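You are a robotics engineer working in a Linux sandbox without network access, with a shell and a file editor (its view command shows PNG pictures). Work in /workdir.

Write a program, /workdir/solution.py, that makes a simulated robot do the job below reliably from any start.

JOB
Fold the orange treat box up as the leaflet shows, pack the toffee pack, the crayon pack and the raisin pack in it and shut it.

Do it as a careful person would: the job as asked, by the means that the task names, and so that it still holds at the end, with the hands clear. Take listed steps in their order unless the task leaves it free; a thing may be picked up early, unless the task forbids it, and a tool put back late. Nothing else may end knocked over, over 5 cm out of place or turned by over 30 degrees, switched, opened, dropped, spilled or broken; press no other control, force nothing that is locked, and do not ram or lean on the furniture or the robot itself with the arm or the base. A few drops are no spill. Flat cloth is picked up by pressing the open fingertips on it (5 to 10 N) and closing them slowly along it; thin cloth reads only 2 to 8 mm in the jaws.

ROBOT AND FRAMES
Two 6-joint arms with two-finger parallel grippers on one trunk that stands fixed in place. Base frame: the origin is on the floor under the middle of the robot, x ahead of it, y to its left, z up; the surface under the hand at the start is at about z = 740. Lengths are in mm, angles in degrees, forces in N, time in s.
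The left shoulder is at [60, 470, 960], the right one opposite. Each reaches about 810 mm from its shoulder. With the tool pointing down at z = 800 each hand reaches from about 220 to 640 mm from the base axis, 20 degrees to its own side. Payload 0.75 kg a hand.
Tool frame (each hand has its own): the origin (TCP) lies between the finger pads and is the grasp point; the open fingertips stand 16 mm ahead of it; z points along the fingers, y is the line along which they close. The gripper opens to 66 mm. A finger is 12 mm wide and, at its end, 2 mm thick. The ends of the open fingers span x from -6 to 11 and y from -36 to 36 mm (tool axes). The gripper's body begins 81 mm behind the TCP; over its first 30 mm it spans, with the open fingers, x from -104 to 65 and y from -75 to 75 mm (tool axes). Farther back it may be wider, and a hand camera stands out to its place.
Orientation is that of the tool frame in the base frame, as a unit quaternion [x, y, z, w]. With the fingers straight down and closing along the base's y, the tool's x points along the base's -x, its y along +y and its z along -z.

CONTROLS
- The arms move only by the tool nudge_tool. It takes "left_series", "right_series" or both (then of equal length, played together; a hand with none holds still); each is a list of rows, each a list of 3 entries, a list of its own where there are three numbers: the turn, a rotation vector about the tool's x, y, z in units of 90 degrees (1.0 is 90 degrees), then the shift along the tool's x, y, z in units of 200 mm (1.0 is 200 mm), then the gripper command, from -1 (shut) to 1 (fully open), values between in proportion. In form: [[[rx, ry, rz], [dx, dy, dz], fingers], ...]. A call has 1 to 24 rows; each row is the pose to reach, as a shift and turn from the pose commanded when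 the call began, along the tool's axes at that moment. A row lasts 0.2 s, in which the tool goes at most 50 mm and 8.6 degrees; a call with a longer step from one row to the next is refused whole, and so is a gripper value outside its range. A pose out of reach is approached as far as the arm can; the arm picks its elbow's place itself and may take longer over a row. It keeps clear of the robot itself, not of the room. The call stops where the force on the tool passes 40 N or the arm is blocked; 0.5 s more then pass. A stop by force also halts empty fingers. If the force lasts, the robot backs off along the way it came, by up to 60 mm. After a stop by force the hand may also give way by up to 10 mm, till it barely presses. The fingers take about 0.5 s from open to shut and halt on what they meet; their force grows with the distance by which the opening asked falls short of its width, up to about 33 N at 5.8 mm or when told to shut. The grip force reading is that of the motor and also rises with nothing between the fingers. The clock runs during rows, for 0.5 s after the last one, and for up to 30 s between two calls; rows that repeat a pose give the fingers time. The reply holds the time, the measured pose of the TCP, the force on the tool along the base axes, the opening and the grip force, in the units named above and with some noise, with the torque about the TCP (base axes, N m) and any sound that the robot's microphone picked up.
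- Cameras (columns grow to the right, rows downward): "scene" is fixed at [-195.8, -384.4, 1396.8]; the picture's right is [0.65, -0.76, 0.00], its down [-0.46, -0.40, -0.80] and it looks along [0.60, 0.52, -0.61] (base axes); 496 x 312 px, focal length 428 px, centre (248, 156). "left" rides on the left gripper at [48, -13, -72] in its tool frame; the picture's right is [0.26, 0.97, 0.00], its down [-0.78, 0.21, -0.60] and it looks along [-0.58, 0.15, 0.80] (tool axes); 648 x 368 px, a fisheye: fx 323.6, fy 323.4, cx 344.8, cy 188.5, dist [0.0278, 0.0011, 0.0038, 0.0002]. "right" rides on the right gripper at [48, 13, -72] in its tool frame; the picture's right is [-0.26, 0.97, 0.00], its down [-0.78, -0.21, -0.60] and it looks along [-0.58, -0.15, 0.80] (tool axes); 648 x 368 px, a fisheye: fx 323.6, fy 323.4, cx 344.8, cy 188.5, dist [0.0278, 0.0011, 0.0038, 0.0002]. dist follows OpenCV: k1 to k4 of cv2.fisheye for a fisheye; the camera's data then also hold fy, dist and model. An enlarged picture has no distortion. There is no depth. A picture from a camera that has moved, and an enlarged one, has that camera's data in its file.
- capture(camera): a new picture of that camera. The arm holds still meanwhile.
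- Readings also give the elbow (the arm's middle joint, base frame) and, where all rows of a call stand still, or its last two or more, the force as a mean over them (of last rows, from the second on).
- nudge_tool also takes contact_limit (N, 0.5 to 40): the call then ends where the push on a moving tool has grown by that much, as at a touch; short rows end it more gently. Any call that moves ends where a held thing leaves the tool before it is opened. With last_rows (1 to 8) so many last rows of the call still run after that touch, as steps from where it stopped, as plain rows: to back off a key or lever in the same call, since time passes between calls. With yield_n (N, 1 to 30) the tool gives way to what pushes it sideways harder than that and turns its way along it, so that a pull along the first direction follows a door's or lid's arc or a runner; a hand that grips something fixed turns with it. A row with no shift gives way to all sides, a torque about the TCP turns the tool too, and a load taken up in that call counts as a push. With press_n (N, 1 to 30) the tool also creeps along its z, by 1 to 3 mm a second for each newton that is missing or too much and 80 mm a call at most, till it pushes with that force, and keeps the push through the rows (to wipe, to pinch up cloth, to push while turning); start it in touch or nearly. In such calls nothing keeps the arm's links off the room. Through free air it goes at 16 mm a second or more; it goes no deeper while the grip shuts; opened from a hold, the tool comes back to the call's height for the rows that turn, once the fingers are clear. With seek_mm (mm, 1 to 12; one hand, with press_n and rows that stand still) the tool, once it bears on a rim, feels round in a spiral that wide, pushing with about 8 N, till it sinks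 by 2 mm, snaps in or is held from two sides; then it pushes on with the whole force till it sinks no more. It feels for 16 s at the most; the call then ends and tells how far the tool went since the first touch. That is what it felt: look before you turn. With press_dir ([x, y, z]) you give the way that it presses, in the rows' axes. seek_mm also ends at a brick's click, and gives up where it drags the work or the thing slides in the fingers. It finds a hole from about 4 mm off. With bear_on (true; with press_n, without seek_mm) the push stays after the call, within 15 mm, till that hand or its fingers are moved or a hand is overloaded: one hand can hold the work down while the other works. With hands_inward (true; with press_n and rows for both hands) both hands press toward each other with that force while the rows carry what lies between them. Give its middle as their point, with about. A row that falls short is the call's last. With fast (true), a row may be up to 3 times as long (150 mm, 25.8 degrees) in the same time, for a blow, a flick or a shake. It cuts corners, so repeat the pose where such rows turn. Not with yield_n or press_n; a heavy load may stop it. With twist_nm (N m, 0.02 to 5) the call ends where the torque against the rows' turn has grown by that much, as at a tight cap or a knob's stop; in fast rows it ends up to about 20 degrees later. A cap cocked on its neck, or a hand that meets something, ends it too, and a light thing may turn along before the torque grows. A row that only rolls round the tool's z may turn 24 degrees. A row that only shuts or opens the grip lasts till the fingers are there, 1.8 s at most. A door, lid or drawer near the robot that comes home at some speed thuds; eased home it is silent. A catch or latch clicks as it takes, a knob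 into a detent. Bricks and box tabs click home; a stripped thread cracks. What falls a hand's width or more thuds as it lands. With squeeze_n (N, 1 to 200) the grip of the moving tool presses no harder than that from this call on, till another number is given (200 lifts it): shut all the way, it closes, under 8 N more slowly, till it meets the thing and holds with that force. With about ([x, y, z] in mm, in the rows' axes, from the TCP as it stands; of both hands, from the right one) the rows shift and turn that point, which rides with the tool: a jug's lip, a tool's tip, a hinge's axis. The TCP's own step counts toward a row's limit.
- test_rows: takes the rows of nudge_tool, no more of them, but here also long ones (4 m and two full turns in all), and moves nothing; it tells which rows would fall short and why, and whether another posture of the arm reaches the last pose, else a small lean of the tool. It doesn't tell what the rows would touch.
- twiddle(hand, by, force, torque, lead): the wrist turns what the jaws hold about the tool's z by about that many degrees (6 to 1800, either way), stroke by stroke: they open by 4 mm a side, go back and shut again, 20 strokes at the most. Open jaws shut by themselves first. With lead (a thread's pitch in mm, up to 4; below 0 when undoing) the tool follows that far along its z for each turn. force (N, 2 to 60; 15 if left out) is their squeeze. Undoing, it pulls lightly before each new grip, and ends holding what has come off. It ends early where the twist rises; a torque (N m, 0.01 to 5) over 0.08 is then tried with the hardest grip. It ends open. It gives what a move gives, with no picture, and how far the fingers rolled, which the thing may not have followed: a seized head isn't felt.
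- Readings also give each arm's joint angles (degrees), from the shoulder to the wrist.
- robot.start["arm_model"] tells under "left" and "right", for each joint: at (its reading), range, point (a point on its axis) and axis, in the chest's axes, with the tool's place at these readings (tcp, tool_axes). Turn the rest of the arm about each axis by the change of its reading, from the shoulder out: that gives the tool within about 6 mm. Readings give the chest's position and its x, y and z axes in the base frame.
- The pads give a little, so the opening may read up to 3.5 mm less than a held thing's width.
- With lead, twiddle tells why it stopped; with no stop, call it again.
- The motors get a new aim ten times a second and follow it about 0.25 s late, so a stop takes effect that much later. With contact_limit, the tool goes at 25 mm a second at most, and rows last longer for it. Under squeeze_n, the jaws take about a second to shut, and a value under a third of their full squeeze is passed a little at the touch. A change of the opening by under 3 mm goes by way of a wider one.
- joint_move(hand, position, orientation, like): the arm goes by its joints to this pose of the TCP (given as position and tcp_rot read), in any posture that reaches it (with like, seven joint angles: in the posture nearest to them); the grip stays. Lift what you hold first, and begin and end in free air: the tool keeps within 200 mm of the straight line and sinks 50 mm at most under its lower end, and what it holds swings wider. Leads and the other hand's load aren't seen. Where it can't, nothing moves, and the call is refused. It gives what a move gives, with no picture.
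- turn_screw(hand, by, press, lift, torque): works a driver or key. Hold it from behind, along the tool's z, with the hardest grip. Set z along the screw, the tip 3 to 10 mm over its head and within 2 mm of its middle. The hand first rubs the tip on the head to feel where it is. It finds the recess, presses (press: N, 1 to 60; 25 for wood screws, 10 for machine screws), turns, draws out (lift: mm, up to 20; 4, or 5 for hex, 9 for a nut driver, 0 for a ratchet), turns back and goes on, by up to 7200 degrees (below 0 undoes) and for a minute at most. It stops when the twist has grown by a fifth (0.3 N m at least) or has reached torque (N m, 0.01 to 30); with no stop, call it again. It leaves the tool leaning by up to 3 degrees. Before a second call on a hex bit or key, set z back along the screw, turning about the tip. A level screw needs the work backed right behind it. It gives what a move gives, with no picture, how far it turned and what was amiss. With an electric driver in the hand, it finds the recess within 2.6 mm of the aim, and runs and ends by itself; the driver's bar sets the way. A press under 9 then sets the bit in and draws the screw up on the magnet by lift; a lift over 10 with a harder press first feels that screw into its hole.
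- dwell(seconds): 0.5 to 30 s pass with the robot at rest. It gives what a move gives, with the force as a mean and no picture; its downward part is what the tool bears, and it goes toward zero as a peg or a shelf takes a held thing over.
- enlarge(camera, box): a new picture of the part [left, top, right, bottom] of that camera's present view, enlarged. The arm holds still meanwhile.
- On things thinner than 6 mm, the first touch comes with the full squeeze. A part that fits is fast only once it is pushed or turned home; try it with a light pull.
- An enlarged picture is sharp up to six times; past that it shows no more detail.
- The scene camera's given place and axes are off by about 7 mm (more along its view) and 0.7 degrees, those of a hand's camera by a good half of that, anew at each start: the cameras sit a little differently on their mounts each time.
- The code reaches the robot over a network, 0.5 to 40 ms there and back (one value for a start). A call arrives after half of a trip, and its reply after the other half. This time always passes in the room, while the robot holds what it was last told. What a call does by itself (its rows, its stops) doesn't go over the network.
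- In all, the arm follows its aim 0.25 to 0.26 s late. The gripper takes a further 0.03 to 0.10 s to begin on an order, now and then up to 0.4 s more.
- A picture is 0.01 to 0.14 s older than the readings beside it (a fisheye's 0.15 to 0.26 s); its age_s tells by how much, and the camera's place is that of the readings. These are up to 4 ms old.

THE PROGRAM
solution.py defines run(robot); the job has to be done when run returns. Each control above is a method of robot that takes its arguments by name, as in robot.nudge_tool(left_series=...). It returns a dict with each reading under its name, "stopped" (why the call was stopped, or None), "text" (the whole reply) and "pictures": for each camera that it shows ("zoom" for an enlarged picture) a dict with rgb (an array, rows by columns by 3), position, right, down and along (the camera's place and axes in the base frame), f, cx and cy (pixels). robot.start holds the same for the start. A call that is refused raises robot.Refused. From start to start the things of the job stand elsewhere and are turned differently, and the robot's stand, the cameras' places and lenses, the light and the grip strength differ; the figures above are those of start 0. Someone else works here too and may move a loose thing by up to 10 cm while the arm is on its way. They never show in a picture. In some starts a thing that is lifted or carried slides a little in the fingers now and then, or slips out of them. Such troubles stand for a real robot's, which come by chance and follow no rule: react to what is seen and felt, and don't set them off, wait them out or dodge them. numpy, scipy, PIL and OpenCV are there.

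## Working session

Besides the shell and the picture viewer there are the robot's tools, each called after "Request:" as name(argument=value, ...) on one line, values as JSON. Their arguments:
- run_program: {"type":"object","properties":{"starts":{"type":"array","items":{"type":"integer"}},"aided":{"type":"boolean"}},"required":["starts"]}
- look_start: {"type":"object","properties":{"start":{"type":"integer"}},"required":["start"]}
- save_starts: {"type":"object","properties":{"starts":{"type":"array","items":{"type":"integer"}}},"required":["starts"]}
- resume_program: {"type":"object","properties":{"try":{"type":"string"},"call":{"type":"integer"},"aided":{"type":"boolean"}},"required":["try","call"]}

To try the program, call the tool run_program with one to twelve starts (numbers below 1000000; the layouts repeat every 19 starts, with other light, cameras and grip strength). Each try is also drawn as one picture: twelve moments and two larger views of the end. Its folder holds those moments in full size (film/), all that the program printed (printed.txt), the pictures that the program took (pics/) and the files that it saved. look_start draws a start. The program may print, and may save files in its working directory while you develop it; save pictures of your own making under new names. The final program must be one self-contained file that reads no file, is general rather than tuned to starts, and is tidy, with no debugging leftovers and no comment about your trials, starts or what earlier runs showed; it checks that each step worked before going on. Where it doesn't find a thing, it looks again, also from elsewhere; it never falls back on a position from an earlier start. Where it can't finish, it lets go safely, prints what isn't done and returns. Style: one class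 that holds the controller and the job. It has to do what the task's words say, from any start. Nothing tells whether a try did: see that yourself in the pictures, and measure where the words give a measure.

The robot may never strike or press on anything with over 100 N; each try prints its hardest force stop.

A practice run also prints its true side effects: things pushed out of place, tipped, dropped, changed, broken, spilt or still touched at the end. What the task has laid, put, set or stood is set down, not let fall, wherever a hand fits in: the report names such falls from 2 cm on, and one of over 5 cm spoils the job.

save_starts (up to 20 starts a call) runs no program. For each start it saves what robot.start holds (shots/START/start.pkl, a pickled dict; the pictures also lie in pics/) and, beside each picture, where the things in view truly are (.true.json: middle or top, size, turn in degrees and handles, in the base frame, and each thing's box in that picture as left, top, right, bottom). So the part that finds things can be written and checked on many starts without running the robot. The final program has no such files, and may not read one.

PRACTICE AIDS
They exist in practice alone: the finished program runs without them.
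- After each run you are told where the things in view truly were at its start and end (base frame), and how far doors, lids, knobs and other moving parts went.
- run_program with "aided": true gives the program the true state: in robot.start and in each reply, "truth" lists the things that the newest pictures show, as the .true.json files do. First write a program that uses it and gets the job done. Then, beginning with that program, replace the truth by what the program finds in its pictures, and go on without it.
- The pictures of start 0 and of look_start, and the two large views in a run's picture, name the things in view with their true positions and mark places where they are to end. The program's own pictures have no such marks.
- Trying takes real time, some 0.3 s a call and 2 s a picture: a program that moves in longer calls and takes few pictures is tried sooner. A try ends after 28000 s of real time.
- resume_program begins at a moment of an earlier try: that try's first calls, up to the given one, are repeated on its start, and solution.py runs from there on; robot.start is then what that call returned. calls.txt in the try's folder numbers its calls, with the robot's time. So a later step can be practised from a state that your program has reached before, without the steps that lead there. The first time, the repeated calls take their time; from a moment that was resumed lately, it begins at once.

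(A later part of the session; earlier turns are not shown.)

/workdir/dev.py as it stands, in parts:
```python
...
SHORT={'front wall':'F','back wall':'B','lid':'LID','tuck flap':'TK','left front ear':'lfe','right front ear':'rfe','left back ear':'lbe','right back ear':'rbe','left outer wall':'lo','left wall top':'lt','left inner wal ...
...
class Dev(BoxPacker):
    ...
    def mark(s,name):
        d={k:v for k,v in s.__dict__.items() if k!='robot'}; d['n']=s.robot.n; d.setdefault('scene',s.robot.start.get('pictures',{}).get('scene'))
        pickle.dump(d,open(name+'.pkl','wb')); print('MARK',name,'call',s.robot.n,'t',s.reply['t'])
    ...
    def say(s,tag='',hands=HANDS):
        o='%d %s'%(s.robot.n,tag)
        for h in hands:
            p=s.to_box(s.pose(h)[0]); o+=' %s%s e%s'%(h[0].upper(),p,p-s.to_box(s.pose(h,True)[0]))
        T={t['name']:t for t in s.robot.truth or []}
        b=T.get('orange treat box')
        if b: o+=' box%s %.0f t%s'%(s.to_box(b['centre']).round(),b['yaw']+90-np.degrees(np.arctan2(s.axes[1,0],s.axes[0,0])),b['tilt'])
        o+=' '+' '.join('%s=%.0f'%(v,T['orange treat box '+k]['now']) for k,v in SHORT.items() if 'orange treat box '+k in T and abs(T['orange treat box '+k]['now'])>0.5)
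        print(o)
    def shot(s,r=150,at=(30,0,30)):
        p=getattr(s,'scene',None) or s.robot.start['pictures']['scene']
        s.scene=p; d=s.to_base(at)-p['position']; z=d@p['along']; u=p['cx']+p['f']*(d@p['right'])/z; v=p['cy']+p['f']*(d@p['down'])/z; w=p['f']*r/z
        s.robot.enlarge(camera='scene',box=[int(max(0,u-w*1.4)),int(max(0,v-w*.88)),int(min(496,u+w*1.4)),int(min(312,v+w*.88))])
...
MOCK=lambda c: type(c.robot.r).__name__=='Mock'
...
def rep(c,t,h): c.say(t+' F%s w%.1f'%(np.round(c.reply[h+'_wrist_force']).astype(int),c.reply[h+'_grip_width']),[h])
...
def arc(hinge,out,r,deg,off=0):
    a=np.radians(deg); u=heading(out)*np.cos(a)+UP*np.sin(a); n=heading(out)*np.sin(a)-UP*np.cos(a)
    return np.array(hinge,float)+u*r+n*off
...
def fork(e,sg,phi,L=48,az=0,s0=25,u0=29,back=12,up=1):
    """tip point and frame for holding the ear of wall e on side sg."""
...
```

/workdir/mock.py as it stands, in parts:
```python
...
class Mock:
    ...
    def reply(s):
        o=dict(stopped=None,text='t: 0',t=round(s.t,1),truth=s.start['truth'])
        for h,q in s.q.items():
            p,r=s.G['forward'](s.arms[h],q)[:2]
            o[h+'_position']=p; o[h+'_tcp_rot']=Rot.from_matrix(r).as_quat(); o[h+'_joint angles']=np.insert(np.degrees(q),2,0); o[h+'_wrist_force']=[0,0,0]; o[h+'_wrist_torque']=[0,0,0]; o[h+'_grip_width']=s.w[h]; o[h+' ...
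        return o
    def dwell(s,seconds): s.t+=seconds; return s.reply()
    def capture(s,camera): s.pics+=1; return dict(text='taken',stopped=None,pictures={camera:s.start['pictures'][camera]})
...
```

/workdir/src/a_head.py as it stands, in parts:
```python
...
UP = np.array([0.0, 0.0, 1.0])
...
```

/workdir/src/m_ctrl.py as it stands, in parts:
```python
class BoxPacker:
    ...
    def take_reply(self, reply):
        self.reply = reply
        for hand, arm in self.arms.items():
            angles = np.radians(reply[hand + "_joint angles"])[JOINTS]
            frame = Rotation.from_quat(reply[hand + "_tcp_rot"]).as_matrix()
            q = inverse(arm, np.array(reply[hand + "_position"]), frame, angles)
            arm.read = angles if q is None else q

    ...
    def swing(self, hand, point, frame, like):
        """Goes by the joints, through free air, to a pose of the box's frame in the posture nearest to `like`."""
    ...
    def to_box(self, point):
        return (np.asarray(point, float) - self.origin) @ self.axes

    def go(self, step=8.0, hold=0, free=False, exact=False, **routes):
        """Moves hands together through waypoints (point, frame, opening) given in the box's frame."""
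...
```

```bash
cd /workdir; cat > ex/e11.py <<'E'
def run(robot):
    c=Dev(robot,state='/workdir/runs/027_start5/held.pkl'); h='left'
    tb=(lambda:None) if MOCK(c) else c.true_box
    for e in (1,-1):
        fk=lambda a:fork(e,1,a,45,np.interp(a,(0,60),(-15*(e<0),0)))
        p,A=fk(0)
        c.go(step=30,left=[((p[0],130,80),A,16)])
        c.go(step=20,exact=True,left=[((p[0]-35*A[0,2],134,16),)]); rep(c,'pre',h)
        c.go(step=4,hold=1,left=[(p+[0,17,3],)]); rep(c,'half',h)
        c.go(step=4,hold=1,left=[(p+[0,2,4],)]); rep(c,'in',h)
        c.go(step=5,hold=2,left=[(p+[0,0,2],A,1)]); rep(c,'grip',h); c.mark('grip%d'%e)
        for lo,hi in ((10,30),(40,60),(70,90),(100,120),(130,150),(160,170),(175,180)):
            c.go(step=14,hold=1,left=[fk(a) for a in np.arange(lo,hi+1,5)]); rep(c,'to %d'%hi,h); print('      ',c.reply['left_wrist_torque'])
        c.go(step=14,hold=1,left=[fk(a) for a in range(170,89,-10)]); rep(c,'back',h)
        p,A=fk(90); c.go(step=10,hold=1,left=[(p,A,40)]); c.go(step=15,left=[(p-A[:,2]*70,)]); rep(c,'off',h); c.mark('wall%d'%e)
        if e==1: c.go(step=30,left=[((0,150,90),fork(-1,1,90,45)[1]),((-40,150,90),fork(-1,1,45,45)[1])])
E
./b ex/e11.py; python3 mock.py 5 | grep -v '^  *\[\| e\['
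```

```text
   ROOM call 2 table 22 platform 191 bucket -5
   ROOM call 3 table 35 platform 197 bucket -1
   ROOM call 4 table 36 platform 198 bucket -1
   ROOM call 5 table 23 platform 193 bucket -0
   ROOM call 6 table 24 platform 196 bucket 10
MARK grip1 call 41 t 8.9
   ROOM call 10 table 28 platform 152 bucket 12
MARK wall1 call 51 t 28.3
   ROOM call 20 table 22 platform 10 bucket 5
   ROOM call 21 table 22 platform 5 bucket 13
   ROOM call 22 table 23 platform 6 bucket 31
   ROOM call 23 table 22 platform 7 bucket 44
MARK grip-1 call 57 t 38.7
   ROOM call 24 table 32 platform 12 bucket 30
MARK wall-1 call 67 t 58.1
mock ok t=58 calls=33 pics=0
left [  13.    8.  115. -120.  -49.  -61.] [ 32.  36. 146. -74. -39. 146.]
```

Request:
resume_program(try="runs/027_start5", call=34, aided=true)

```text
start 5: the program crashed; ended at 91 s after 21 calls; force stops 0; side effects: treat box right side is still touched; picture: runs/028_start5/film.png
truly, at the start (base frame, mm): orange treat box middle [399.0, 89.0, 741.0], turned -88.0 degrees; toffee pack middle [337.0, -168.0, 749.0], turned -99.0 degrees; orange treat box inside top [403.0, 89.0, 743.0], turned -88.0 degrees; crayon pack middle [540.0, -110.0, 748.0], turned -93.0 degrees; raisin pack middle [519.0, -186.0, 749.0], turned -90.0 degrees; orange treat box back wall middle [475.0, 91.0, 741.0], turned to -0.0 degrees (shut 90.0, open 0.0); orange treat box front wall middle [323.0, 86.0, 741.0], turned to 0.0 degrees (shut 90.0, open 0.0); orange treat box left outer wall middle [395.0, 197.0, 741.0], turned to -0.0 degrees (shut 90.0, open 0.0); orange treat box left back ear middle [470.0, 193.0, 741.0], turned to 0.0 degrees (shut 90.0, open 0.0); orange treat box left front ear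 middle [321.0, 188.0, 741.0], turned to -0.0 degrees (shut 90.0, open 0.0); orange treat box left wall top middle [394.0, 224.0, 741.0], turned to -0.0 degrees (shut 90.0, open 0.0); orange treat box right outer wall middle [403.0, -19.0, 741.0], turned to -0.0 degrees (shut 90.0, open 0.0); orange treat box left inner wall middle [393.0, 251.0, 741.0], turned to 0.0 degrees (shut 90.0, open 0.0); orange treat box right back ear middle [477.0, -11.0, 741.0], turned to 0.0 degrees (shut 90.0, open 0.0); orange treat box right front ear middle [328.0, -16.0, 741.0], turned to -0.0 degrees (shut 90.0, open 0.0); orange treat box lid middle [549.0, 94.0, 741.0], turned to -0.0 degrees (shut 90.0, open 0.0)
truly, at the end (base frame, mm): orange treat box middle [354.0, 103.0, 741.0], turned -83.0 degrees; toffee pack middle [337.0, -168.0, 749.0], turned -99.0 degrees; orange treat box inside top [358.0, 104.0, 743.0], turned -83.0 degrees; crayon pack middle [540.0, -110.0, 748.0], turned -93.0 degrees; raisin pack middle [519.0, -186.0, 749.0], turned -90.0 degrees; orange treat box right wall top middle [371.0, -32.0, 741.0], turned to 1.2 degrees (shut 90.0, open 0.0); orange treat box right outer wall middle [368.0, -4.0, 741.0], turned to -0.2 degrees (shut 90.0, open 0.0); orange treat box right inner wall middle [375.0, -58.0, 742.0], turned to 0.0 degrees (shut 90.0, open 0.0); orange treat box left front ear middle [267.0, 193.0, 749.0], turned to 19.8 degrees (shut 90.0, open 0.0); orange treat box right back ear middle [426.0, 10.0, 763.0], turned to -1.2 degrees (shut 90.0, open 0.0); orange treat box left wall top middle [336.0, 238.0, 742.0], turned to -0.0 degrees (shut 90.0, open 0.0); orange treat box left inner wall middle [333.0, 264.0, 742.0], turned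 to -0.0 degrees (shut 90.0, open 0.0); orange treat box left outer wall middle [340.0, 210.0, 742.0], turned to 0.1 degrees (shut 90.0, open 0.0); orange treat box right front ear middle [293.0, -8.0, 742.0], turned to 1.4 degrees (shut 90.0, open 0.0); orange treat box right lid wing middle [447.0, 25.0, 837.0], turned to 0.4 degrees (shut 90.0, open 0.0); orange treat box left back ear middle [401.0, 212.0, 763.0], turned to -7.3 degrees (shut 90.0, open 0.0)
truly, parts that move: orange treat box back wall turns from 90 (shut) to 0 (open) degrees: -0 at the start, -0.1 to 83.6 on the way, 71.6 at the end; orange treat box front wall turns from 90 (shut) to 0 (open) degrees: 0 at the start, 0 to 0.2 on the way, 0.1 at the end; orange treat box left outer wall turns from 90 (shut) to 0 (open) degrees: -0 at the start, -0 to 0.1 on the way, 0.1 at the end; orange treat box left back ear turns from 90 (shut) to 0 (open) degrees: 0 at the start, -36.1 to 45.4 on the way, -7.3 at the end; orange treat box left front ear turns from 90 (shut) to 0 (open) degrees: -0 at the start, -0 to 47.1 on the way, 19.8 at the end; orange treat box left wall top turns from 90 (shut) to 0 (open) degrees: -0 at the start, -0 to -0 on the way, -0 at the end; orange treat box right outer wall turns from 90 (shut) to 0 (open) degrees: -0 at the start, -0.2 to 2.2 on the way, -0.2 at the end; orange treat box left inner wall turns from 90 (shut) to 0 (open) degrees: 0 at the start, 0 to 0 on the way, -0 at the end
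. -1.  1.] -0 t0 lbe=19 rt=1
41 in F[-2  2  1] w17.3 L[76.5 95.  13.5] e[-0.  1. -4.] box[-0. -1.  2.] -0 t0 lbe=29 rt=1
42 grip F[-1 -1  0] w2.2 L[75.9 91.8 14.6] e[-0.6 -0.2 -0.9] box[-1. -1.  2.] -0 t0 rfe=1 lbe=43 rbe=1 rt=1
MARK grip1 call 42 t 64.5
43 to 30 F[ 4 -2 -2] w5.8 L[68.4 93.6 24.2] e[4.7 0.2 2.3] box[-4. -1.  5.] 1 t2 B=8 rfe=2 lbe=41 rbe=2 ro=2 rt=1
       [-0.18, 0.1, 0.17]
44 to 60 F[ 6 -1 -2] w13.1 L[58.5 97.1 24.5] e[ 5.7 -0.4  3.3] box[-6. -0.  3.] 2 t1 B=18 rfe=1 lbe=40 rbe=1 ro=1 rt=1
       [-0.24, 0.17, 0.38]
45 to 90 F[4 4 5] w18.9 L[ 56.8 103.9  17.2] e[ 5.3  3.4 -0.8] box[-5. -0.  1.] 2 t0 B=50 rfe=1 lbe=3 rbe=1 rt=1
       [-0.16, 0.14, 0.23]
46 to 120 F[5 5 0] w16.3 L[ 56.1 101.7  22. ] e[5.9 4.3 0.9] box[-5. -0.  1.] 2 t0 B=83 rfe=1 lbe=-24 rbe=1 rt=1
       [-0.02, 0.2, 0.03]
47 to 150 F[4 6 4] w15.7 L[48.7 96.9 27.5] e[9.4 3.5 5.5] box[-5. -1.  1.] 2 t0 rfe=1 lbe=-36 rbe=1 rt=1
       [0.1, 0.1, 0.08]
48 to 170 F[ 0  1 10] w13.8 L[33.1 92.2 19.1] e[2.7 0.1 1.7] box[-5. -1.  1.] 2 t0 rfe=1 lbe=-29 rt=1
       [-0.16, -0.01, 0.14]
49 to 180 F[ 1  1 13] w14.1 L[32.4 90.4 18. ] e[ 5.9 -1.6  4.5] box[-5. -1.  1.] 2 t0 rfe=1 lbe=-32 rbe=-5 rt=1
       [-0.07, 0.11, 0.22]
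50 back F[-4 -4  2] w3.8 L[46.4 94.9 16.3] e[-5.1 -5.6 -1.8] box[-4. -2.  1.] 1 t0 B=84 rfe=1 lbe=-7 rbe=-1 rt=1
52 off F[ 4  0 -2] w39.7 L[ 52.2 149.5  67. ] e[ 0.7 -0.5 -0.5] box[-4. -2.  1.] 1 t0 rfe=1 lbe=-7 rbe=-1 rt=1
MARK wall1 call 52 t 85.1
   ! 55 left hand out of reach, approached as far as the arm can: row 4 (row 4: the arm would meet the robot's body; short by 6.0 mm and 0.0 degrees)
Traceback (most recent call last):
  File "solution.py", line 415, in run
    c.go(step=20,exact=True,left=[((p[0]-35*A[0,2],134,16),)]); rep(c,'pre',h)
    ~~~~^^^^^^^^^^^^^^^^^^^^^^^^^^^^^^^^^^^^^^^^^^^^^^^^^^^^^^
  File "solution.py", line 296, in go
    self.follow(paths, hold=max(hold, int(exact)), free=free or exact)
    ~~~~~~~~~~~^^^^^^^^^^^^^^^^^^^^^^^^^^^^^^^^^^^^^^^^^^^^^^^^^^^^^^^
  File "solution.py", line 225, in follow
    self.send(tracks)
    ~~~~~~~~~^^^^^^^^
  File "solution.py", line 206, in send
    raise GiveUp("a move was cut short: %s" % (self.reply["stopped"] or "out of reach"))
<run_path>.GiveUp: a move was cut short: out of reach
```

```bash
cd /workdir
cat > ex/e12.py <<'E'
def run(robot):
    c=Dev(robot,state='/workdir/runs/028_start5/grip1.pkl'); h='left'; e=1
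    if not MOCK(c): c.robot.capture(camera='scene')
    def fk(a,lead=15):
        return fork(e,1,a,45)[0], fork(e,1,min(a+lead*min(1,a/20),185),45)[1]
    for lo,hi in ((10,30),(40,60),(70,90),(100,120),(130,150)):
        c.go(step=14,hold=1,left=[fk(a) for a in np.arange(lo,hi+1,5)]); rep(c,'to %d'%hi,h); print('      ',c.reply['left_wrist_torque'])
    c.go(step=12,hold=1,right=[((0,-123,10),),((0,-145,25),)]); rep(c,'free','right')
    P=(51.5,-66,1.5); W=lambda a,off=3,r=40:arc(P,0,r,a,off)
    c.go(step=20,hold=1,right=[((45,-145,55),),(W(115,6),)]); rep(c,'above','right')
    c.go(step=6,hold=1,right=[(W(a),) for a in range(120,161,10)]); rep(c,'on','right'); c.shot()
    p,A=fk(150); c.go(step=10,hold=1,left=[(p,A,16)]); c.go(step=15,left=[(p-A[:,2]*60,)]); rep(c,'L off','right')
    c.arms['right'].push=-22*UP*(not MOCK(c)); c.go(step=4,hold=3,right=[(W(175),)]); rep(c,'flat','right'); c.shot(); c.mark('flat')
    c.arms['right'].push=np.zeros(3); c.go(step=8,hold=1,right=[(W(a),) for a in range(170,79,-10)]); rep(c,'back','right')
    c.go(step=15,hold=1,right=[((70,-150,70),)]); c.shot(); rep(c,'off','right'); c.mark('wall1')
E
./b ex/e12.py; python3 mock.py 5 | grep -v '^  *\[\| e\['
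```

```text
MARK flat call 55 t 20.7
MARK wall1 call 58 t 25.3
mock ok t=25 calls=13 pics=3
left [  17.   21.  115. -108.  -43.  -42.] [ 23.  35. 128. -97. -40. 128.]
right [ 37.  40.  67.  47.  33. -15.] [48. 53. 98. 67. 46. 12.]
```

Request:
resume_program(try="runs/028_start5", call=42, aided=true)

```text
start 5: the program ran to its end; ended at 92 s after 17 calls; force stops 0; side effects: treat box left back ear is still touched; picture: runs/029_start5/film.png
truly, at the start (base frame, mm): orange treat box middle [399.0, 89.0, 741.0], turned -88.0 degrees; toffee pack middle [337.0, -168.0, 749.0], turned -99.0 degrees; orange treat box inside top [403.0, 89.0, 743.0], turned -88.0 degrees; crayon pack middle [540.0, -110.0, 748.0], turned -93.0 degrees; raisin pack middle [519.0, -186.0, 749.0], turned -90.0 degrees; orange treat box back wall middle [475.0, 91.0, 741.0], turned to -0.0 degrees (shut 90.0, open 0.0); orange treat box front wall middle [323.0, 86.0, 741.0], turned to 0.0 degrees (shut 90.0, open 0.0); orange treat box left outer wall middle [395.0, 197.0, 741.0], turned to -0.0 degrees (shut 90.0, open 0.0); orange treat box left back ear middle [470.0, 193.0, 741.0], turned to 0.0 degrees (shut 90.0, open 0.0); orange treat box left front ear middle [321.0, 188.0, 741.0], turned to -0.0 degrees (shut 90.0, open 0.0); orange treat box left wall top middle [394.0, 224.0, 741.0], turned to -0.0 degrees (shut 90.0, open 0.0); orange treat box right outer wall middle [403.0, -19.0, 741.0], turned to -0.0 degrees (shut 90.0, open 0.0); orange treat box left inner wall middle [393.0, 251.0, 741.0], turned to 0.0 degrees (shut 90.0, open 0.0); orange treat box right back ear middle [477.0, -11.0, 741.0], turned to 0.0 degrees (shut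 90.0, open 0.0); orange treat box right front ear middle [328.0, -16.0, 741.0], turned to -0.0 degrees (shut 90.0, open 0.0); orange treat box lid middle [549.0, 94.0, 741.0], turned to -0.0 degrees (shut 90.0, open 0.0)
truly, at the end (base frame, mm): orange treat box middle [284.0, 203.0, 753.0], turned -129.0 degrees; toffee pack middle [337.0, -168.0, 749.0], turned -99.0 degrees; orange treat box inside top [286.0, 200.0, 755.0], turned -129.0 degrees; crayon pack middle [540.0, -110.0, 748.0], turned -93.0 degrees; raisin pack middle [519.0, -186.0, 749.0], turned -90.0 degrees; orange treat box left back ear middle [381.0, 246.0, 803.0], turned to -10.8 degrees (shut 90.0, open 0.0); orange treat box left outer wall middle [352.0, 285.0, 770.0], turned to 0.7 degrees (shut 90.0, open 0.0); orange treat box left wall top middle [369.0, 306.0, 775.0], turned to -0.0 degrees (shut 90.0, open 0.0); orange treat box left lid wing middle [347.0, 243.0, 873.0], turned to 1.4 degrees (shut 90.0, open 0.0); orange treat box left inner wall middle [386.0, 327.0, 779.0], turned to -0.0 degrees (shut 90.0, open 0.0); orange treat box back wall middle [314.0, 171.0, 787.0], turned to 93.5 degrees (shut 90.0, open 0.0); handle tip middle [359.0, 342.0, 746.0], turned 0.0 degrees; orange treat box lid middle [291.0, 175.0, 858.0], turned to -0.2 degrees (shut 90.0, open 0.0); orange treat box left front ear middle [290.0, 328.0, 761.0], turned to 19.8 degrees (shut 90.0, open 0.0); handle tip middle [359.0, 390.0, 746.0], turned 0.0 degrees; tipped twine middle [470.0, 366.0, 742.0]
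truly, parts that move: orange treat box back wall turns from 90 (shut) to 0 (open) degrees: -0 at the start, -0 to 126.2 on the way, 93.5 at the end; orange treat box front wall turns from 90 (shut) to 0 (open) degrees: 0 at the start, 0 to 0 on the way, 0 at the end; orange treat box left outer wall turns from 90 (shut) to 0 (open) degrees: -0 at the start, -0 to 1.4 on the way, 0.7 at the end; orange treat box left back ear turns from 90 (shut) to 0 (open) degrees: 0 at the start, -29.2 to 43.2 on the way, -10.8 at the end; orange treat box left front ear turns from 90 (shut) to 0 (open) degrees: -0 at the start, -0 to 19.8 on the way, 19.8 at the end; orange treat box left wall top turns from 90 (shut) to 0 (open) degrees: -0 at the start, -0 to -0 on the way, -0 at the end; orange treat box right outer wall turns from 90 (shut) to 0 (open) degrees: -0 at the start, -0.2 to 1.6 on the way, 0.1 at the end; orange treat box left inner wall turns from 90 (shut) to 0 (open) degrees: 0 at the start, 0 to 0 on the way, -0 at the end
44 to 30 F[ 6 -1 -2] w9.0 L[69.2 93.  24.1] e[ 5.6 -0.5  2.2] box[-2. -1.  4.] 1 t2 B=12 rfe=2 lbe=41 rbe=1 ro=2 rt=1
       [-0.09, 0.06, 0.21]
45 to 60 F[ 5 -1 -2] w17.0 L[58.  98.4 24.3] e[5.2 0.9 3.1] box[-3. -1.  2.] 1 t0 B=30 rfe=1 lbe=36 rbe=1 rt=1
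       [-0.43, 0.17, 0.49]
46 to 90 F[4 3 7] w17.6 L[ 58.2 103.3  18.5] e[6.7 2.7 0.5] box[-2. -1.  1.] -0 t0 B=69 rfe=1 lbe=-4 rbe=1 rt=1
       [-0.2, 0.18, 0.08]
47 to 120 F[4 4 0] w16.3 L[ 56.1 100.9  22.9] e[5.9 3.5 1.8] box[-2. -1.  1.] -0 t0 rfe=1 lbe=-23 rbe=1 rt=1
       [0.0, 0.21, 0.0]
48 to 150 F[3 3 2] w14.4 L[45.5 96.7 24.9] e[6.1 3.2 3. ] box[-2. -2.  1.] -0 t0 rfe=1 lbe=-29 rbe=1 rt=1
       [0.12, 0.08, 0.09]
49 free F[ 3  3 -3] w0.0 R[  -1.9 -143.5   23.3] e[-1.9  1.5 -1.7] box[-9. -3.  2.] -3 t0 rfe=1 lbe=-27 rbe=1 rt=1
50 above F[-3 -3  2] w0.0 R[ 39.1 -64.8  39.7] e[-1.   1.2 -0.6] box[-9. -3.  2.] -3 t1 B=124 lbe=-27 rbe=1 rt=1
51 on F[2 1 1] w0.0 R[ 15.5 -67.3  16. ] e[ 0.6 -1.3 -2. ] box[-22.   3.   2.] -11 t1 B=126 lbe=-24 rbe=1 rt=1
54 L off F[0 1 1] w0.0 R[ 14.5 -67.2  15. ] e[-0.4 -1.2 -3. ] box[-63. 104.  12.] -45 t15 B=94 lfe=20 lbe=-12 rbe=1 lo=1 lw=2
55 flat F[ 4  9 35] w0.0 R[ 10.3 -76.5   1. ] e[ -1.7 -10.5  -6.9] box[-63. 105.  13.] -45 t15 B=94 lfe=20 lbe=-11 rbe=1 lo=1 lw=2
MARK flat call 56 t 86.9
57 back F[-4 -3  2] w0.0 R[ 59.8 -64.5  39.6] e[-1.6  1.5 -0.8] box[-63. 105.  13.] -45 t15 B=94 lfe=20 lbe=-11 lo=1 lw=1
59 off F[ 4  3 -2] w0.0 R[  67.1 -147.9   65. ] e[-2.9  2.1 -5. ] box[-63. 105.  13.] -45 t15 B=94 lfe=20 lbe=-11 lo=1 lw=1
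MARK wall1 call 59 t 91.8
```

```bash
cd /workdir
cat > ex/e13.py <<'E'
def run(robot):
    c=Dev(robot,state='/workdir/runs/028_start5/grip1.pkl'); h='left'; e=1
    def fk(a,lead=0):
        return fork(e,1,a,45)[0], fork(e,1,min(a+lead*min(1,a/20),195),45)[1]
    c.options=dict(squeeze_n=200); c.go(step=5,hold=2,left=[(*fk(0),0)])
    for lo,hi in ((10,30),(40,60),(70,90),(100,120),(130,150),(160,170),(175,180)):
        c.go(step=14,hold=1,left=[fk(a,5) for a in np.arange(lo,hi+1,5)]); rep(c,'to %d'%hi,h); print('      ',c.reply['left_wrist_torque'], c.robot.T['orange treat box right lid wing']['centre'], c.robot.T['orange treat box right back ear']['centre'])
    c.mark('flat')
    c.arms[h].push=-15*UP*(not MOCK(c)); c.go(step=4,hold=3,left=[fk(180,10)]); rep(c,'pushed',h);  print('      ',c.reply['left_wrist_torque'], c.robot.T['orange treat box right lid wing']['centre'], c.robot.T['orange treat box right back ear']['centre']); c.shot()
    c.arms[h].push=np.zeros(3)
    c.go(step=14,hold=1,left=[fk(a) for a in range(170,89,-10)]); rep(c,'back',h)
    p,A=fk(90); c.go(step=10,hold=1,left=[(p,A,40)]); c.go(step=15,left=[(p-A[:,2]*70,)]); c.robot.capture(camera='left'); rep(c,'off',h); c.mark('wall%d'%e)
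E
./b ex/e13.py; sed -i "s/print('      ',c.reply\['left_wrist_torque'\], c.robot.T\['orange treat box right lid wing'\]\['centre'\], c.robot.T\['orange treat box right back ear'\]\['centre'\])/print('      ',c.reply['left_wrist_torque'],[c.to_box(c.robot.T['orange treat box '+k]['centre']) for k in ('right lid wing','right back ear') if not MOCK(c)])/" ex/e13.py;  ./b ex/e13.py; python3 mock.py 5 | grep -v '^  *\[\| e\['
```

```text
MARK flat call 50 t 13.8
MARK wall1 call 56 t 22.4
mock ok t=22 calls=12 pics=2
left [  14.   22.  114. -113.  -45.  -65.] [ 25.  36. 126. -92. -40. 134.]
```

Request:
resume_program(try="runs/028_start5", call=42, aided=true)

```text
start 5: the program crashed; ended at 68 s after 2 calls; force stops 0; side effects: treat box left back ear is still touched; treat box right side is still touched; picture: runs/030_start5/film.png
truly, at the start (base frame, mm): orange treat box middle [399.0, 89.0, 741.0], turned -88.0 degrees; toffee pack middle [337.0, -168.0, 749.0], turned -99.0 degrees; orange treat box inside top [403.0, 89.0, 743.0], turned -88.0 degrees; crayon pack middle [540.0, -110.0, 748.0], turned -93.0 degrees; raisin pack middle [519.0, -186.0, 749.0], turned -90.0 degrees; orange treat box back wall middle [475.0, 91.0, 741.0], turned to -0.0 degrees (shut 90.0, open 0.0); orange treat box front wall middle [323.0, 86.0, 741.0], turned to 0.0 degrees (shut 90.0, open 0.0); orange treat box left outer wall middle [395.0, 197.0, 741.0], turned to -0.0 degrees (shut 90.0, open 0.0); orange treat box left back ear middle [470.0, 193.0, 741.0], turned to 0.0 degrees (shut 90.0, open 0.0); orange treat box left front ear middle [321.0, 188.0, 741.0], turned to -0.0 degrees (shut 90.0, open 0.0); orange treat box left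 wall top middle [394.0, 224.0, 741.0], turned to -0.0 degrees (shut 90.0, open 0.0); orange treat box right outer wall middle [403.0, -19.0, 741.0], turned to -0.0 degrees (shut 90.0, open 0.0); orange treat box left inner wall middle [393.0, 251.0, 741.0], turned to 0.0 degrees (shut 90.0, open 0.0); orange treat box right back ear middle [477.0, -11.0, 741.0], turned to 0.0 degrees (shut 90.0, open 0.0); orange treat box right front ear middle [328.0, -16.0, 741.0], turned to -0.0 degrees (shut 90.0, open 0.0); orange treat box lid middle [549.0, 94.0, 741.0], turned to -0.0 degrees (shut 90.0, open 0.0)
truly, at the end (base frame, mm): orange treat box middle [357.0, 104.0, 744.0], turned -84.0 degrees; toffee pack middle [337.0, -168.0, 749.0], turned -99.0 degrees; orange treat box inside top [361.0, 104.0, 746.0], turned -84.0 degrees; crayon pack middle [540.0, -110.0, 748.0], turned -93.0 degrees; raisin pack middle [519.0, -186.0, 749.0], turned -90.0 degrees; orange treat box left back ear middle [416.0, 207.0, 767.0], turned to 39.9 degrees (shut 90.0, open 0.0); orange treat box right wall top middle [372.0, -31.0, 741.0], turned to 1.1 degrees (shut 90.0, open 0.0); orange treat box right outer wall middle [369.0, -3.0, 741.0], turned to 1.9 degrees (shut 90.0, open 0.0); orange treat box right inner wall middle [375.0, -58.0, 742.0], turned to 0.0 degrees (shut 90.0, open 0.0); orange treat box left lid wing middle [494.0, 208.0, 773.0], turned to 0.3 degrees (shut 90.0, open 0.0); orange treat box right back ear middle [442.0, 10.0, 747.0], turned to 1.0 degrees (shut 90.0, open 0.0); orange treat box left outer wall middle [345.0, 211.0, 748.0], turned to 0.0 degrees (shut 90.0, open 0.0); orange treat box right front ear middle [294.0, -6.0, 742.0],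 turned to 1.9 degrees (shut 90.0, open 0.0); orange treat box left wall top middle [342.0, 239.0, 749.0], turned to -0.0 degrees (shut 90.0, open 0.0); orange treat box left inner wall middle [339.0, 266.0, 750.0], turned to -0.0 degrees (shut 90.0, open 0.0); orange treat box back wall middle [432.0, 112.0, 751.0], turned to 14.6 degrees (shut 90.0, open 0.0)
truly, parts that move: orange treat box back wall turns from 90 (shut) to 0 (open) degrees: -0 at the start, -0 to 14.6 on the way, 14.6 at the end; orange treat box front wall turns from 90 (shut) to 0 (open) degrees: 0 at the start, 0 to 0 on the way, 0 at the end; orange treat box left outer wall turns from 90 (shut) to 0 (open) degrees: -0 at the start, -0 to -0 on the way, 0 at the end; orange treat box left back ear turns from 90 (shut) to 0 (open) degrees: 0 at the start, 0 to 43.4 on the way, 39.9 at the end; orange treat box left front ear turns from 90 (shut) to 0 (open) degrees: -0 at the start, -0 to -0 on the way, -0 at the end; orange treat box left wall top turns from 90 (shut) to 0 (open) degrees: -0 at the start, -0 to -0 on the way, -0 at the end; orange treat box right outer wall turns from 90 (shut) to 0 (open) degrees: -0 at the start, -0.2 to 1.9 on the way, 1.9 at the end; orange treat box left inner wall turns from 90 (shut) to 0 (open) degrees: 0 at the start, 0 to 0 on the way, -0 at the end
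44 to 30 F[ 8 -4 -2] w4.2 L[70.5 92.4 26.1] e[ 6.8 -1.   4.1] box[-1. -1.  4.] -0 t2 B=15 rfe=2 lbe=40 rbe=1 ro=2 rt=1
Traceback (most recent call last):
  File "solution.py", line 414, in run
    c.go(step=14,hold=1,left=[fk(a,5) for a in np.arange(lo,hi+1,5)]); rep(c,'to %d'%hi,h); print('      ',c.reply['left_wrist_torque'],[c.to_box(c.robot.T['orange treat box '+k]['centre']) for k in ('right lid wing','right back ear') if not MOCK(c)])
                                                                                                                                                  ~~~~~~~~~^^^^^^^^^^^^^^^^^^^^^^^
KeyError: 'orange treat box right lid wing'
```

```bash
cd /workdir; python3 - <<'E'
d=open('dev.py').read()
d=d.replace("        print(o)\n    def shot","""        for k,nm,e in (('back wall','back ear',1),('front wall','front ear',-1),('lid','lid wing',1)):
            if 'orange treat box '+k in T: continue
            for sd,sg in (('left',1),('right',-1)):
                t=T.get('orange treat box %s %s'%(sd,nm))
                if t:
                    a=np.array(t['axis'])@s.axes*sg*e; v=np.degrees(np.arctan2(a[2],a[0]*e))
                    if abs(v)>1.5: o+=' %s~%.0f'%(SHORT[k],v)
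                    break
        print(o)
    def shot""").replace("abs(T['orange treat box '+k]['now'])>0.5","abs(T['orange treat box '+k]['now'])>2.5")
open('dev.py','w').write(d)
e=open('ex/e13.py').read()
e=e.replace(",[c.to_box(c.robot.T['orange treat box '+k]['centre']) for k in ('right lid wing','right back ear') if not MOCK(c)]","")
open('ex/e13.py','w').write(e)
E
./b ex/e13.py; python3 mock.py 5 | grep -v '^  *\[\| e\['
```

```text
MARK flat call 50 t 13.8
MARK wall1 call 56 t 22.4
mock ok t=22 calls=12 pics=2
left [  14.   22.  114. -113.  -45.  -65.] [ 25.  36. 126. -92. -40. 134.]
```

Request:
resume_program(try="runs/028_start5", call=42, aided=true)

```text
start 5: the program crashed; ended at 80 s after 9 calls; force stops 1, the hardest at 43 N; side effects: treat box left back ear is still touched; treat box right side is still touched; picture: runs/031_start5/film.png
truly, at the start (base frame, mm): orange treat box middle [399.0, 89.0, 741.0], turned -88.0 degrees; toffee pack middle [337.0, -168.0, 749.0], turned -99.0 degrees; orange treat box inside top [403.0, 89.0, 743.0], turned -88.0 degrees; crayon pack middle [540.0, -110.0, 748.0], turned -93.0 degrees; raisin pack middle [519.0, -186.0, 749.0], turned -90.0 degrees; orange treat box back wall middle [475.0, 91.0, 741.0], turned to -0.0 degrees (shut 90.0, open 0.0); orange treat box front wall middle [323.0, 86.0, 741.0], turned to 0.0 degrees (shut 90.0, open 0.0); orange treat box left outer wall middle [395.0, 197.0, 741.0], turned to -0.0 degrees (shut 90.0, open 0.0); orange treat box left back ear middle [470.0, 193.0, 741.0], turned to 0.0 degrees (shut 90.0, open 0.0); orange treat box left front ear middle [321.0, 188.0, 741.0], turned to -0.0 degrees (shut 90.0, open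 0.0); orange treat box left wall top middle [394.0, 224.0, 741.0], turned to -0.0 degrees (shut 90.0, open 0.0); orange treat box right outer wall middle [403.0, -19.0, 741.0], turned to -0.0 degrees (shut 90.0, open 0.0); orange treat box left inner wall middle [393.0, 251.0, 741.0], turned to 0.0 degrees (shut 90.0, open 0.0); orange treat box right back ear middle [477.0, -11.0, 741.0], turned to 0.0 degrees (shut 90.0, open 0.0); orange treat box right front ear middle [328.0, -16.0, 741.0], turned to -0.0 degrees (shut 90.0, open 0.0); orange treat box lid middle [549.0, 94.0, 741.0], turned to -0.0 degrees (shut 90.0, open 0.0)
truly, at the end (base frame, mm): orange treat box middle [361.0, 103.0, 742.0], turned -86.0 degrees; toffee pack middle [337.0, -168.0, 749.0], turned -99.0 degrees; orange treat box inside top [365.0, 104.0, 743.0], turned -86.0 degrees; crayon pack middle [540.0, -110.0, 748.0], turned -93.0 degrees; raisin pack middle [519.0, -186.0, 749.0], turned -90.0 degrees; orange treat box left back ear middle [393.0, 204.0, 765.0], turned to -36.4 degrees (shut 90.0, open 0.0); orange treat box right wall top middle [372.0, -32.0, 742.0], turned to 1.3 degrees (shut 90.0, open 0.0); orange treat box right outer wall middle [369.0, -4.0, 742.0], turned to -0.2 degrees (shut 90.0, open 0.0); orange treat box right inner wall middle [374.0, -59.0, 742.0], turned to 0.0 degrees (shut 90.0, open 0.0); orange treat box right back ear middle [406.0, 6.0, 762.0], turned to -23.3 degrees (shut 90.0, open 0.0); orange treat box left outer wall middle [353.0, 211.0, 742.0], turned to 0.8 degrees (shut 90.0, open 0.0); orange treat box left wall top middle [351.0, 239.0, 742.0], turned to -0.0 degrees (shut 90.0, open 0.0); orange treat box right lid wing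 middle [337.0, 12.0, 798.0], turned to 0.4 degrees (shut 90.0, open 0.0); orange treat box left lid wing middle [323.0, 190.0, 797.0], turned to 0.3 degrees (shut 90.0, open 0.0); orange treat box left inner wall middle [349.0, 266.0, 742.0], turned to -0.0 degrees (shut 90.0, open 0.0); orange treat box right front ear middle [295.0, -4.0, 742.0], turned to 1.4 degrees (shut 90.0, open 0.0)
truly, parts that move: orange treat box back wall turns from 90 (shut) to 0 (open) degrees: -0 at the start, -0 to 57.8 on the way, 57.8 at the end; orange treat box front wall turns from 90 (shut) to 0 (open) degrees: 0 at the start, 0 to 0 on the way, 0 at the end; orange treat box left outer wall turns from 90 (shut) to 0 (open) degrees: -0 at the start, -0 to 0.8 on the way, 0.8 at the end; orange treat box left back ear turns from 90 (shut) to 0 (open) degrees: 0 at the start, -36.4 to 43.4 on the way, -36.4 at the end; orange treat box left front ear turns from 90 (shut) to 0 (open) degrees: -0 at the start, -0 to -0 on the way, -0 at the end; orange treat box left wall top turns from 90 (shut) to 0 (open) degrees: -0 at the start, -0 to -0 on the way, -0 at the end; orange treat box right outer wall turns from 90 (shut) to 0 (open) degrees: -0 at the start, -0.2 to 1.9 on the way, -0.2 at the end; orange treat box left inner wall turns from 90 (shut) to 0 (open) degrees: 0 at the start, 0 to 0 on the way, -0 at the end
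44 to 30 F[ 8 -4 -2] w4.2 L[70.5 92.4 26.1] e[ 6.8 -1.   4.1] box[-1. -1.  4.] -0 t2 B=15 lbe=40 LID~15
       [-0.36, 0.14, 0.61]
45 to 60 F[ 2 -1  2] w2.6 L[56.8 96.1 26. ] e[ 4.1 -1.3  4.9] box[-0. -2.  1.] -0 t0 B=58 lbe=21 LID~58
       [-0.4, 0.18, 0.22]
46 to 90 F[-3  3 22] w2.9 L[54.  96.9 25. ] e[ 2.5 -3.6  7. ] box[-0. -2.  1.] -0 t0 lbe=-8 B~89 LID~89
       [-0.06, 0.33, -0.07]
47 to 120 F[-3  1  5] w2.6 L[49.7 93.5 27.1] e[-0.6 -3.9  5.9] box[ 2. -2.  1.] -1 t0 lbe=-28 B~117 LID~118
       [0.38, 0.38, 0.19]
48 to 150 F[ 6 -6 -2] w3.8 L[44.7 90.8 25.8] e[ 5.3 -2.7  3.8] box[ 4. -2.  2.] -2 t0 lbe=-35 rbe=-5 B~139 LID~140
       [0.19, 0.19, 0.48]
49 to 170 F[ 6  7 17] w6.4 L[42.2 90.4 24.3] e[11.7 -1.8  6.9] box[ 4. -2.  1.] -2 t0 lbe=-35 rbe=-17 B~145 LID~146
       [-0.47, 0.34, 0.51]
50 to 180 F[ 9  1 14] w7.7 L[42.1 90.3 24.2] e[15.6 -1.7 10.6] box[ 4. -2.  1.] -2 t0 lbe=-35 rbe=-21 B~145 LID~146
       [-0.3, 0.95, 0.4]
MARK flat call 50 t 78.8
   ! 51 stops so far: 1, the hardest at 43 N | stopped in row 4 (left hand): the force on the tool passed its limit at 43 N (the readings are from after the stop); the commanded pose is now the measured one
Traceback (most recent call last):
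  File "solution.py", line 424, in run
    c.arms[h].push=-15*UP*(not MOCK(c)); c.go(step=4,hold=3,left=[fk(180,10)]); rep(c,'pushed',h);  print('      ',c.reply['left_wrist_torque']); c.shot()
                                         ~~~~^^^^^^^^^^^^^^^^^^^^^^^^^^^^^^^^^
  File "solution.py", line 296, in go
    self.follow(paths, hold=max(hold, int(exact)), free=free or exact)
    ~~~~~~~~~~~^^^^^^^^^^^^^^^^^^^^^^^^^^^^^^^^^^^^^^^^^^^^^^^^^^^^^^^
  File "solution.py", line 225, in follow
    self.send(tracks)
    ~~~~~~~~~^^^^^^^^
  File "solution.py", line 206, in send
    raise GiveUp("a move was cut short: %s" % (self.reply["stopped"] or "out of reach"))
<run_path>.GiveUp: a move was cut short: stopped in row 4 (left hand): the force on the tool passed its limit at 43 N (the readings are from after the stop); the commanded pose is now the measured one
```

```bash
cd /workdir
cat > ex/e14.py <<'E'
def run(robot):
    c=Dev(robot,state='/workdir/runs/031_start5/flat.pkl'); h='left'; e=1
    tb=(lambda:None) if MOCK(c) else c.true_box
    fk=lambda a:fork(e,1,a,45)
    def loose(tag):
        c.go(step=14,hold=1,left=[fk(a) for a in range(140,79,-10)])
        p,A=fk(80); c.go(step=10,hold=3,left=[(p,A,30)]); rep(c,tag,h)
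    def again(n=1):
        c.go(step=10,hold=2,left=[(*fk(80),0)])
        for k in range(n):
            c.go(step=14,hold=1,left=[fk(a) for a in range(90,171,10)]); rep(c,'fold',h)
            if k<n-1: c.go(step=14,left=[fk(a) for a in range(140,79,-10)])
    loose('first'); again(); c.robot.dwell(seconds=30); loose('after 30s'); c.robot.dwell(seconds=10); c.take_reply(c.robot.dwell(seconds=.5)); rep(c,'later',h)
    again(3); loose('after 3x')
    p,A=fk(80); c.go(step=15,left=[(p-A[:,2]*70+[0,0,20],)]); rep(c,'off',h); tb(); c.mark('wall1')
    e=-1; fk=lambda a:fork(e,1,a,np.interp(a,(0,60,120,170),(45,38,38,45)),up=-1)
    p,A=fk(0); c.swing(h,(p[0],140,90),A,(22,28,140,108,46,-84))
    c.go(step=30,left=[((p[0],134,60),A,16)])
    c.go(step=20,exact=True,left=[((p[0],134,16),)]); rep(c,'pre',h)
    c.go(step=4,hold=1,left=[(p+[0,17,3],),(p+[0,2,4],)]); rep(c,'in',h)
    c.go(step=5,hold=2,left=[(p+[0,0,2],A,0)]); rep(c,'grip',h); c.mark('grip-1')
    for lo,hi in ((10,60),(70,120),(130,170)):
        c.go(step=14,hold=1,left=[fk(a) for a in np.arange(lo,hi+1,5)]); rep(c,'to %d'%hi,h)
    loose('front'); p,A=fk(80); c.go(step=15,left=[(p-A[:,2]*70+[0,0,20],)]); rep(c,'off',h); c.mark('walls'); c.shot()
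E
./b ex/e14.py; python3 mock.py 5 | grep -v '^  *\[\| e\['
```

```text
MARK wall1 call 68 t 88.4
   ROOM call 18 table 25 platform 42 bucket 7
   ROOM call 19 table 24 platform 37 bucket 5
   ROOM call 20 table 23 platform 36 bucket 4
   ROOM call 21 table 23 platform 36 bucket 4
   ROOM call 22 table 24 platform 42 bucket 10
MARK grip-1 call 76 t 100.3
   ROOM call 29 table 51 platform 53 bucket 3
MARK walls call 82 t 118.5
mock ok t=119 calls=29 pics=1
left [  14.    4.  121. -116.  -46.  -81.] [ 35.  32. 149. 113.  41. 104.]
```

Request:
resume_program(try="runs/031_start5", call=50, aided=true)

```text
start 5: the program crashed; ended at 193 s after 29 calls; force stops 0; side effects: eyelet bucket was pushed out of place; treat box left front ear is still touched; treat box right side is still touched; picture: runs/032_start5/film.png
truly, at the start (base frame, mm): orange treat box middle [399.0, 89.0, 741.0], turned -88.0 degrees; toffee pack middle [337.0, -168.0, 749.0], turned -99.0 degrees; orange treat box inside top [403.0, 89.0, 743.0], turned -88.0 degrees; crayon pack middle [540.0, -110.0, 748.0], turned -93.0 degrees; raisin pack middle [519.0, -186.0, 749.0], turned -90.0 degrees; orange treat box back wall middle [475.0, 91.0, 741.0], turned to -0.0 degrees (shut 90.0, open 0.0); orange treat box front wall middle [323.0, 86.0, 741.0], turned to 0.0 degrees (shut 90.0, open 0.0); orange treat box left outer wall middle [395.0, 197.0, 741.0], turned to -0.0 degrees (shut 90.0, open 0.0); orange treat box left back ear middle [470.0, 193.0, 741.0], turned to 0.0 degrees (shut 90.0, open 0.0); orange treat box left front ear middle [321.0, 188.0, 741.0], turned to -0.0 degrees (shut 90.0, open 0.0); orange treat box left wall top middle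 [394.0, 224.0, 741.0], turned to -0.0 degrees (shut 90.0, open 0.0); orange treat box right outer wall middle [403.0, -19.0, 741.0], turned to -0.0 degrees (shut 90.0, open 0.0); orange treat box left inner wall middle [393.0, 251.0, 741.0], turned to 0.0 degrees (shut 90.0, open 0.0); orange treat box right back ear middle [477.0, -11.0, 741.0], turned to 0.0 degrees (shut 90.0, open 0.0); orange treat box right front ear middle [328.0, -16.0, 741.0], turned to -0.0 degrees (shut 90.0, open 0.0); orange treat box lid middle [549.0, 94.0, 741.0], turned to -0.0 degrees (shut 90.0, open 0.0)
truly, at the end (base frame, mm): orange treat box middle [360.0, 101.0, 741.0], turned -85.0 degrees; toffee pack middle [337.0, -168.0, 749.0], turned -99.0 degrees; orange treat box inside top [364.0, 101.0, 743.0], turned -85.0 degrees; crayon pack middle [540.0, -110.0, 748.0], turned -93.0 degrees; raisin pack middle [519.0, -186.0, 749.0], turned -90.0 degrees; orange treat box left front ear middle [304.0, 194.0, 768.0], turned to -38.9 degrees (shut 90.0, open 0.0); orange treat box right wall top middle [372.0, -34.0, 741.0], turned to 1.3 degrees (shut 90.0, open 0.0); orange treat box right outer wall middle [369.0, -6.0, 741.0], turned to -0.2 degrees (shut 90.0, open 0.0); orange treat box right inner wall middle [374.0, -61.0, 742.0], turned to 0.0 degrees (shut 90.0, open 0.0); orange treat box right front ear middle [332.0, -4.0, 759.0], turned to 0.8 degrees (shut 90.0, open 0.0); orange treat box left outer wall middle [350.0, 209.0, 742.0], turned to 0.7 degrees (shut 90.0, open 0.0); orange treat box right back ear middle [430.0, 6.0, 763.0], turned to -16.2 degrees (shut 90.0, open 0.0); orange treat box left wall top middle [348.0, 236.0, 742.0], turned to -0.0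 degrees (shut 90.0, open 0.0); orange treat box left inner wall middle [345.0, 263.0, 742.0], turned to -0.0 degrees (shut 90.0, open 0.0); orange treat box front wall middle [324.0, 98.0, 760.0], turned to 129.8 degrees (shut 90.0, open 0.0); orange treat box left back ear middle [407.0, 208.0, 764.0], turned to -3.0 degrees (shut 90.0, open 0.0)
truly, parts that move: orange treat box back wall turns from 90 (shut) to 0 (open) degrees: -0 at the start, -0 to 80.7 on the way, 79.5 at the end; orange treat box front wall turns from 90 (shut) to 0 (open) degrees: 0 at the start, 0 to 129.8 on the way, 129.8 at the end; orange treat box left outer wall turns from 90 (shut) to 0 (open) degrees: -0 at the start, -0 to 0.8 on the way, 0.7 at the end; orange treat box left back ear turns from 90 (shut) to 0 (open) degrees: 0 at the start, -36.7 to 43.4 on the way, -3 at the end; orange treat box left front ear turns from 90 (shut) to 0 (open) degrees: -0 at the start, -38.9 to 44.5 on the way, -38.9 at the end; orange treat box left wall top turns from 90 (shut) to 0 (open) degrees: -0 at the start, -0 to -0 on the way, -0 at the end; orange treat box right outer wall turns from 90 (shut) to 0 (open) degrees: -0 at the start, -0.2 to 1.9 on the way, -0.2 at the end; orange treat box left inner wall turns from 90 (shut) to 0 (open) degrees: 0 at the start, 0 to 0 on the way, -0 at the end
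-19 B~145 LID~146
57 after 30s F[ 2  0 -2] w29.8 L[50.  99.5 18.2] e[-0.9 -0.6 -0.3] box[-0. -3.  1.] -0 t0 B=79 rbe=-16 LID~80
59 later F[ 1 -1 -2] w29.8 L[50.5 99.8 19.4] e[-0.5 -0.3  0.9] box[-0. -3.  1.] -0 t0 B=79 lbe=-3 rbe=-16 LID~80
61 fold F[ 7  3 11] w5.4 L[41.6 93.1 23.3] e[11.2  0.9  5.9] box[-0. -4.  1.] -0 t0 lbe=-36 rbe=-22 B~145 LID~146
63 fold F[10  3 13] w5.1 L[42.2 92.9 22.6] e[11.8  0.7  5.2] box[-0. -4.  1.] -0 t0 lbe=-36 rbe=-22 B~145 LID~146
65 fold F[ 7  3 12] w5.4 L[41.3 92.5 22.2] e[10.9  0.4  4.8] box[-0. -4.  1.] -0 t0 lbe=-37 rbe=-22 B~146 LID~147
67 after 3x F[ 4 -1 -3] w29.8 L[ 51.5 100.   19.5] e[ 0.5 -0.   1. ] box[-0. -4.  1.] -0 t0 B=80 lbe=-3 rbe=-16 LID~80
68 off F[ 3 -1 -2] w29.8 L[ 51.1 150.2  87.5] e[ 0.2  0.6 -0.5] box[-0. -4.  1.] -0 t0 lbe=-3 rbe=-16 B~80 LID~80
MARK wall1 call 68 t 169.9
74 pre F[-2  1  2] w15.7 L[-75.8 133.9  14.8] e[ 0.7 -0.1 -1.2] box[0. 0. 1.] -0 t0 lfe=20 lbe=-3 rbe=-16 B~80 LID~80
75 in F[-2  2  2] w16.0 L[-75.4  95.3  14.9] e[ 1.1  1.3 -2.6] box[0. 0. 2.] -0 t0 lfe=31 rbe=-16 B~80 LID~80
76 grip F[-4 11  9] w1.9 L[-74.9  93.2  14.9] e[ 1.6  1.2 -0.6] box[0. 0. 1.] -0 t0 lfe=44 rbe=-16 B~80 LID~80
MARK grip-1 call 76 t 183.8
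77 to 60 F[-6  3  3] w7.0 L[-57.7  94.8  22.1] e[-7.3 -2.2  0.6] box[ 2. -0.  1.] -1 t0 F=32 lfe=44 lbe=-3 rbe=-16 B~80
78 to 120 F[-2  0 -4] w2.2 L[-53.5  97.6  19.6] e[-1.   0.5 -1.9] box[ 2. -0.  1.] -1 t0 F=116 lfe=-32 lbe=-3 rbe=-16 B~80
   ! 79 left hand out of reach, approached as far as the arm can: row 4 (row 4: the arm would meet the robot's body; short by 2.0 mm and 5.0 degrees)
Traceback (most recent call last):
  File "solution.py", line 438, in run
    c.go(step=14,hold=1,left=[fk(a) for a in np.arange(lo,hi+1,5)]); rep(c,'to %d'%hi,h)
    ~~~~^^^^^^^^^^^^^^^^^^^^^^^^^^^^^^^^^^^^^^^^^^^^^^^^^^^^^^^^^^^
  File "solution.py", line 296, in go
    self.follow(paths, hold=max(hold, int(exact)), free=free or exact)
    ~~~~~~~~~~~^^^^^^^^^^^^^^^^^^^^^^^^^^^^^^^^^^^^^^^^^^^^^^^^^^^^^^^
  File "solution.py", line 225, in follow
    self.send(tracks)
    ~~~~~~~~~^^^^^^^^
  File "solution.py", line 206, in send
    raise GiveUp("a move was cut short: %s" % (self.reply["stopped"] or "out of reach"))
<run_path>.GiveUp: a move was cut short: out of reach
```

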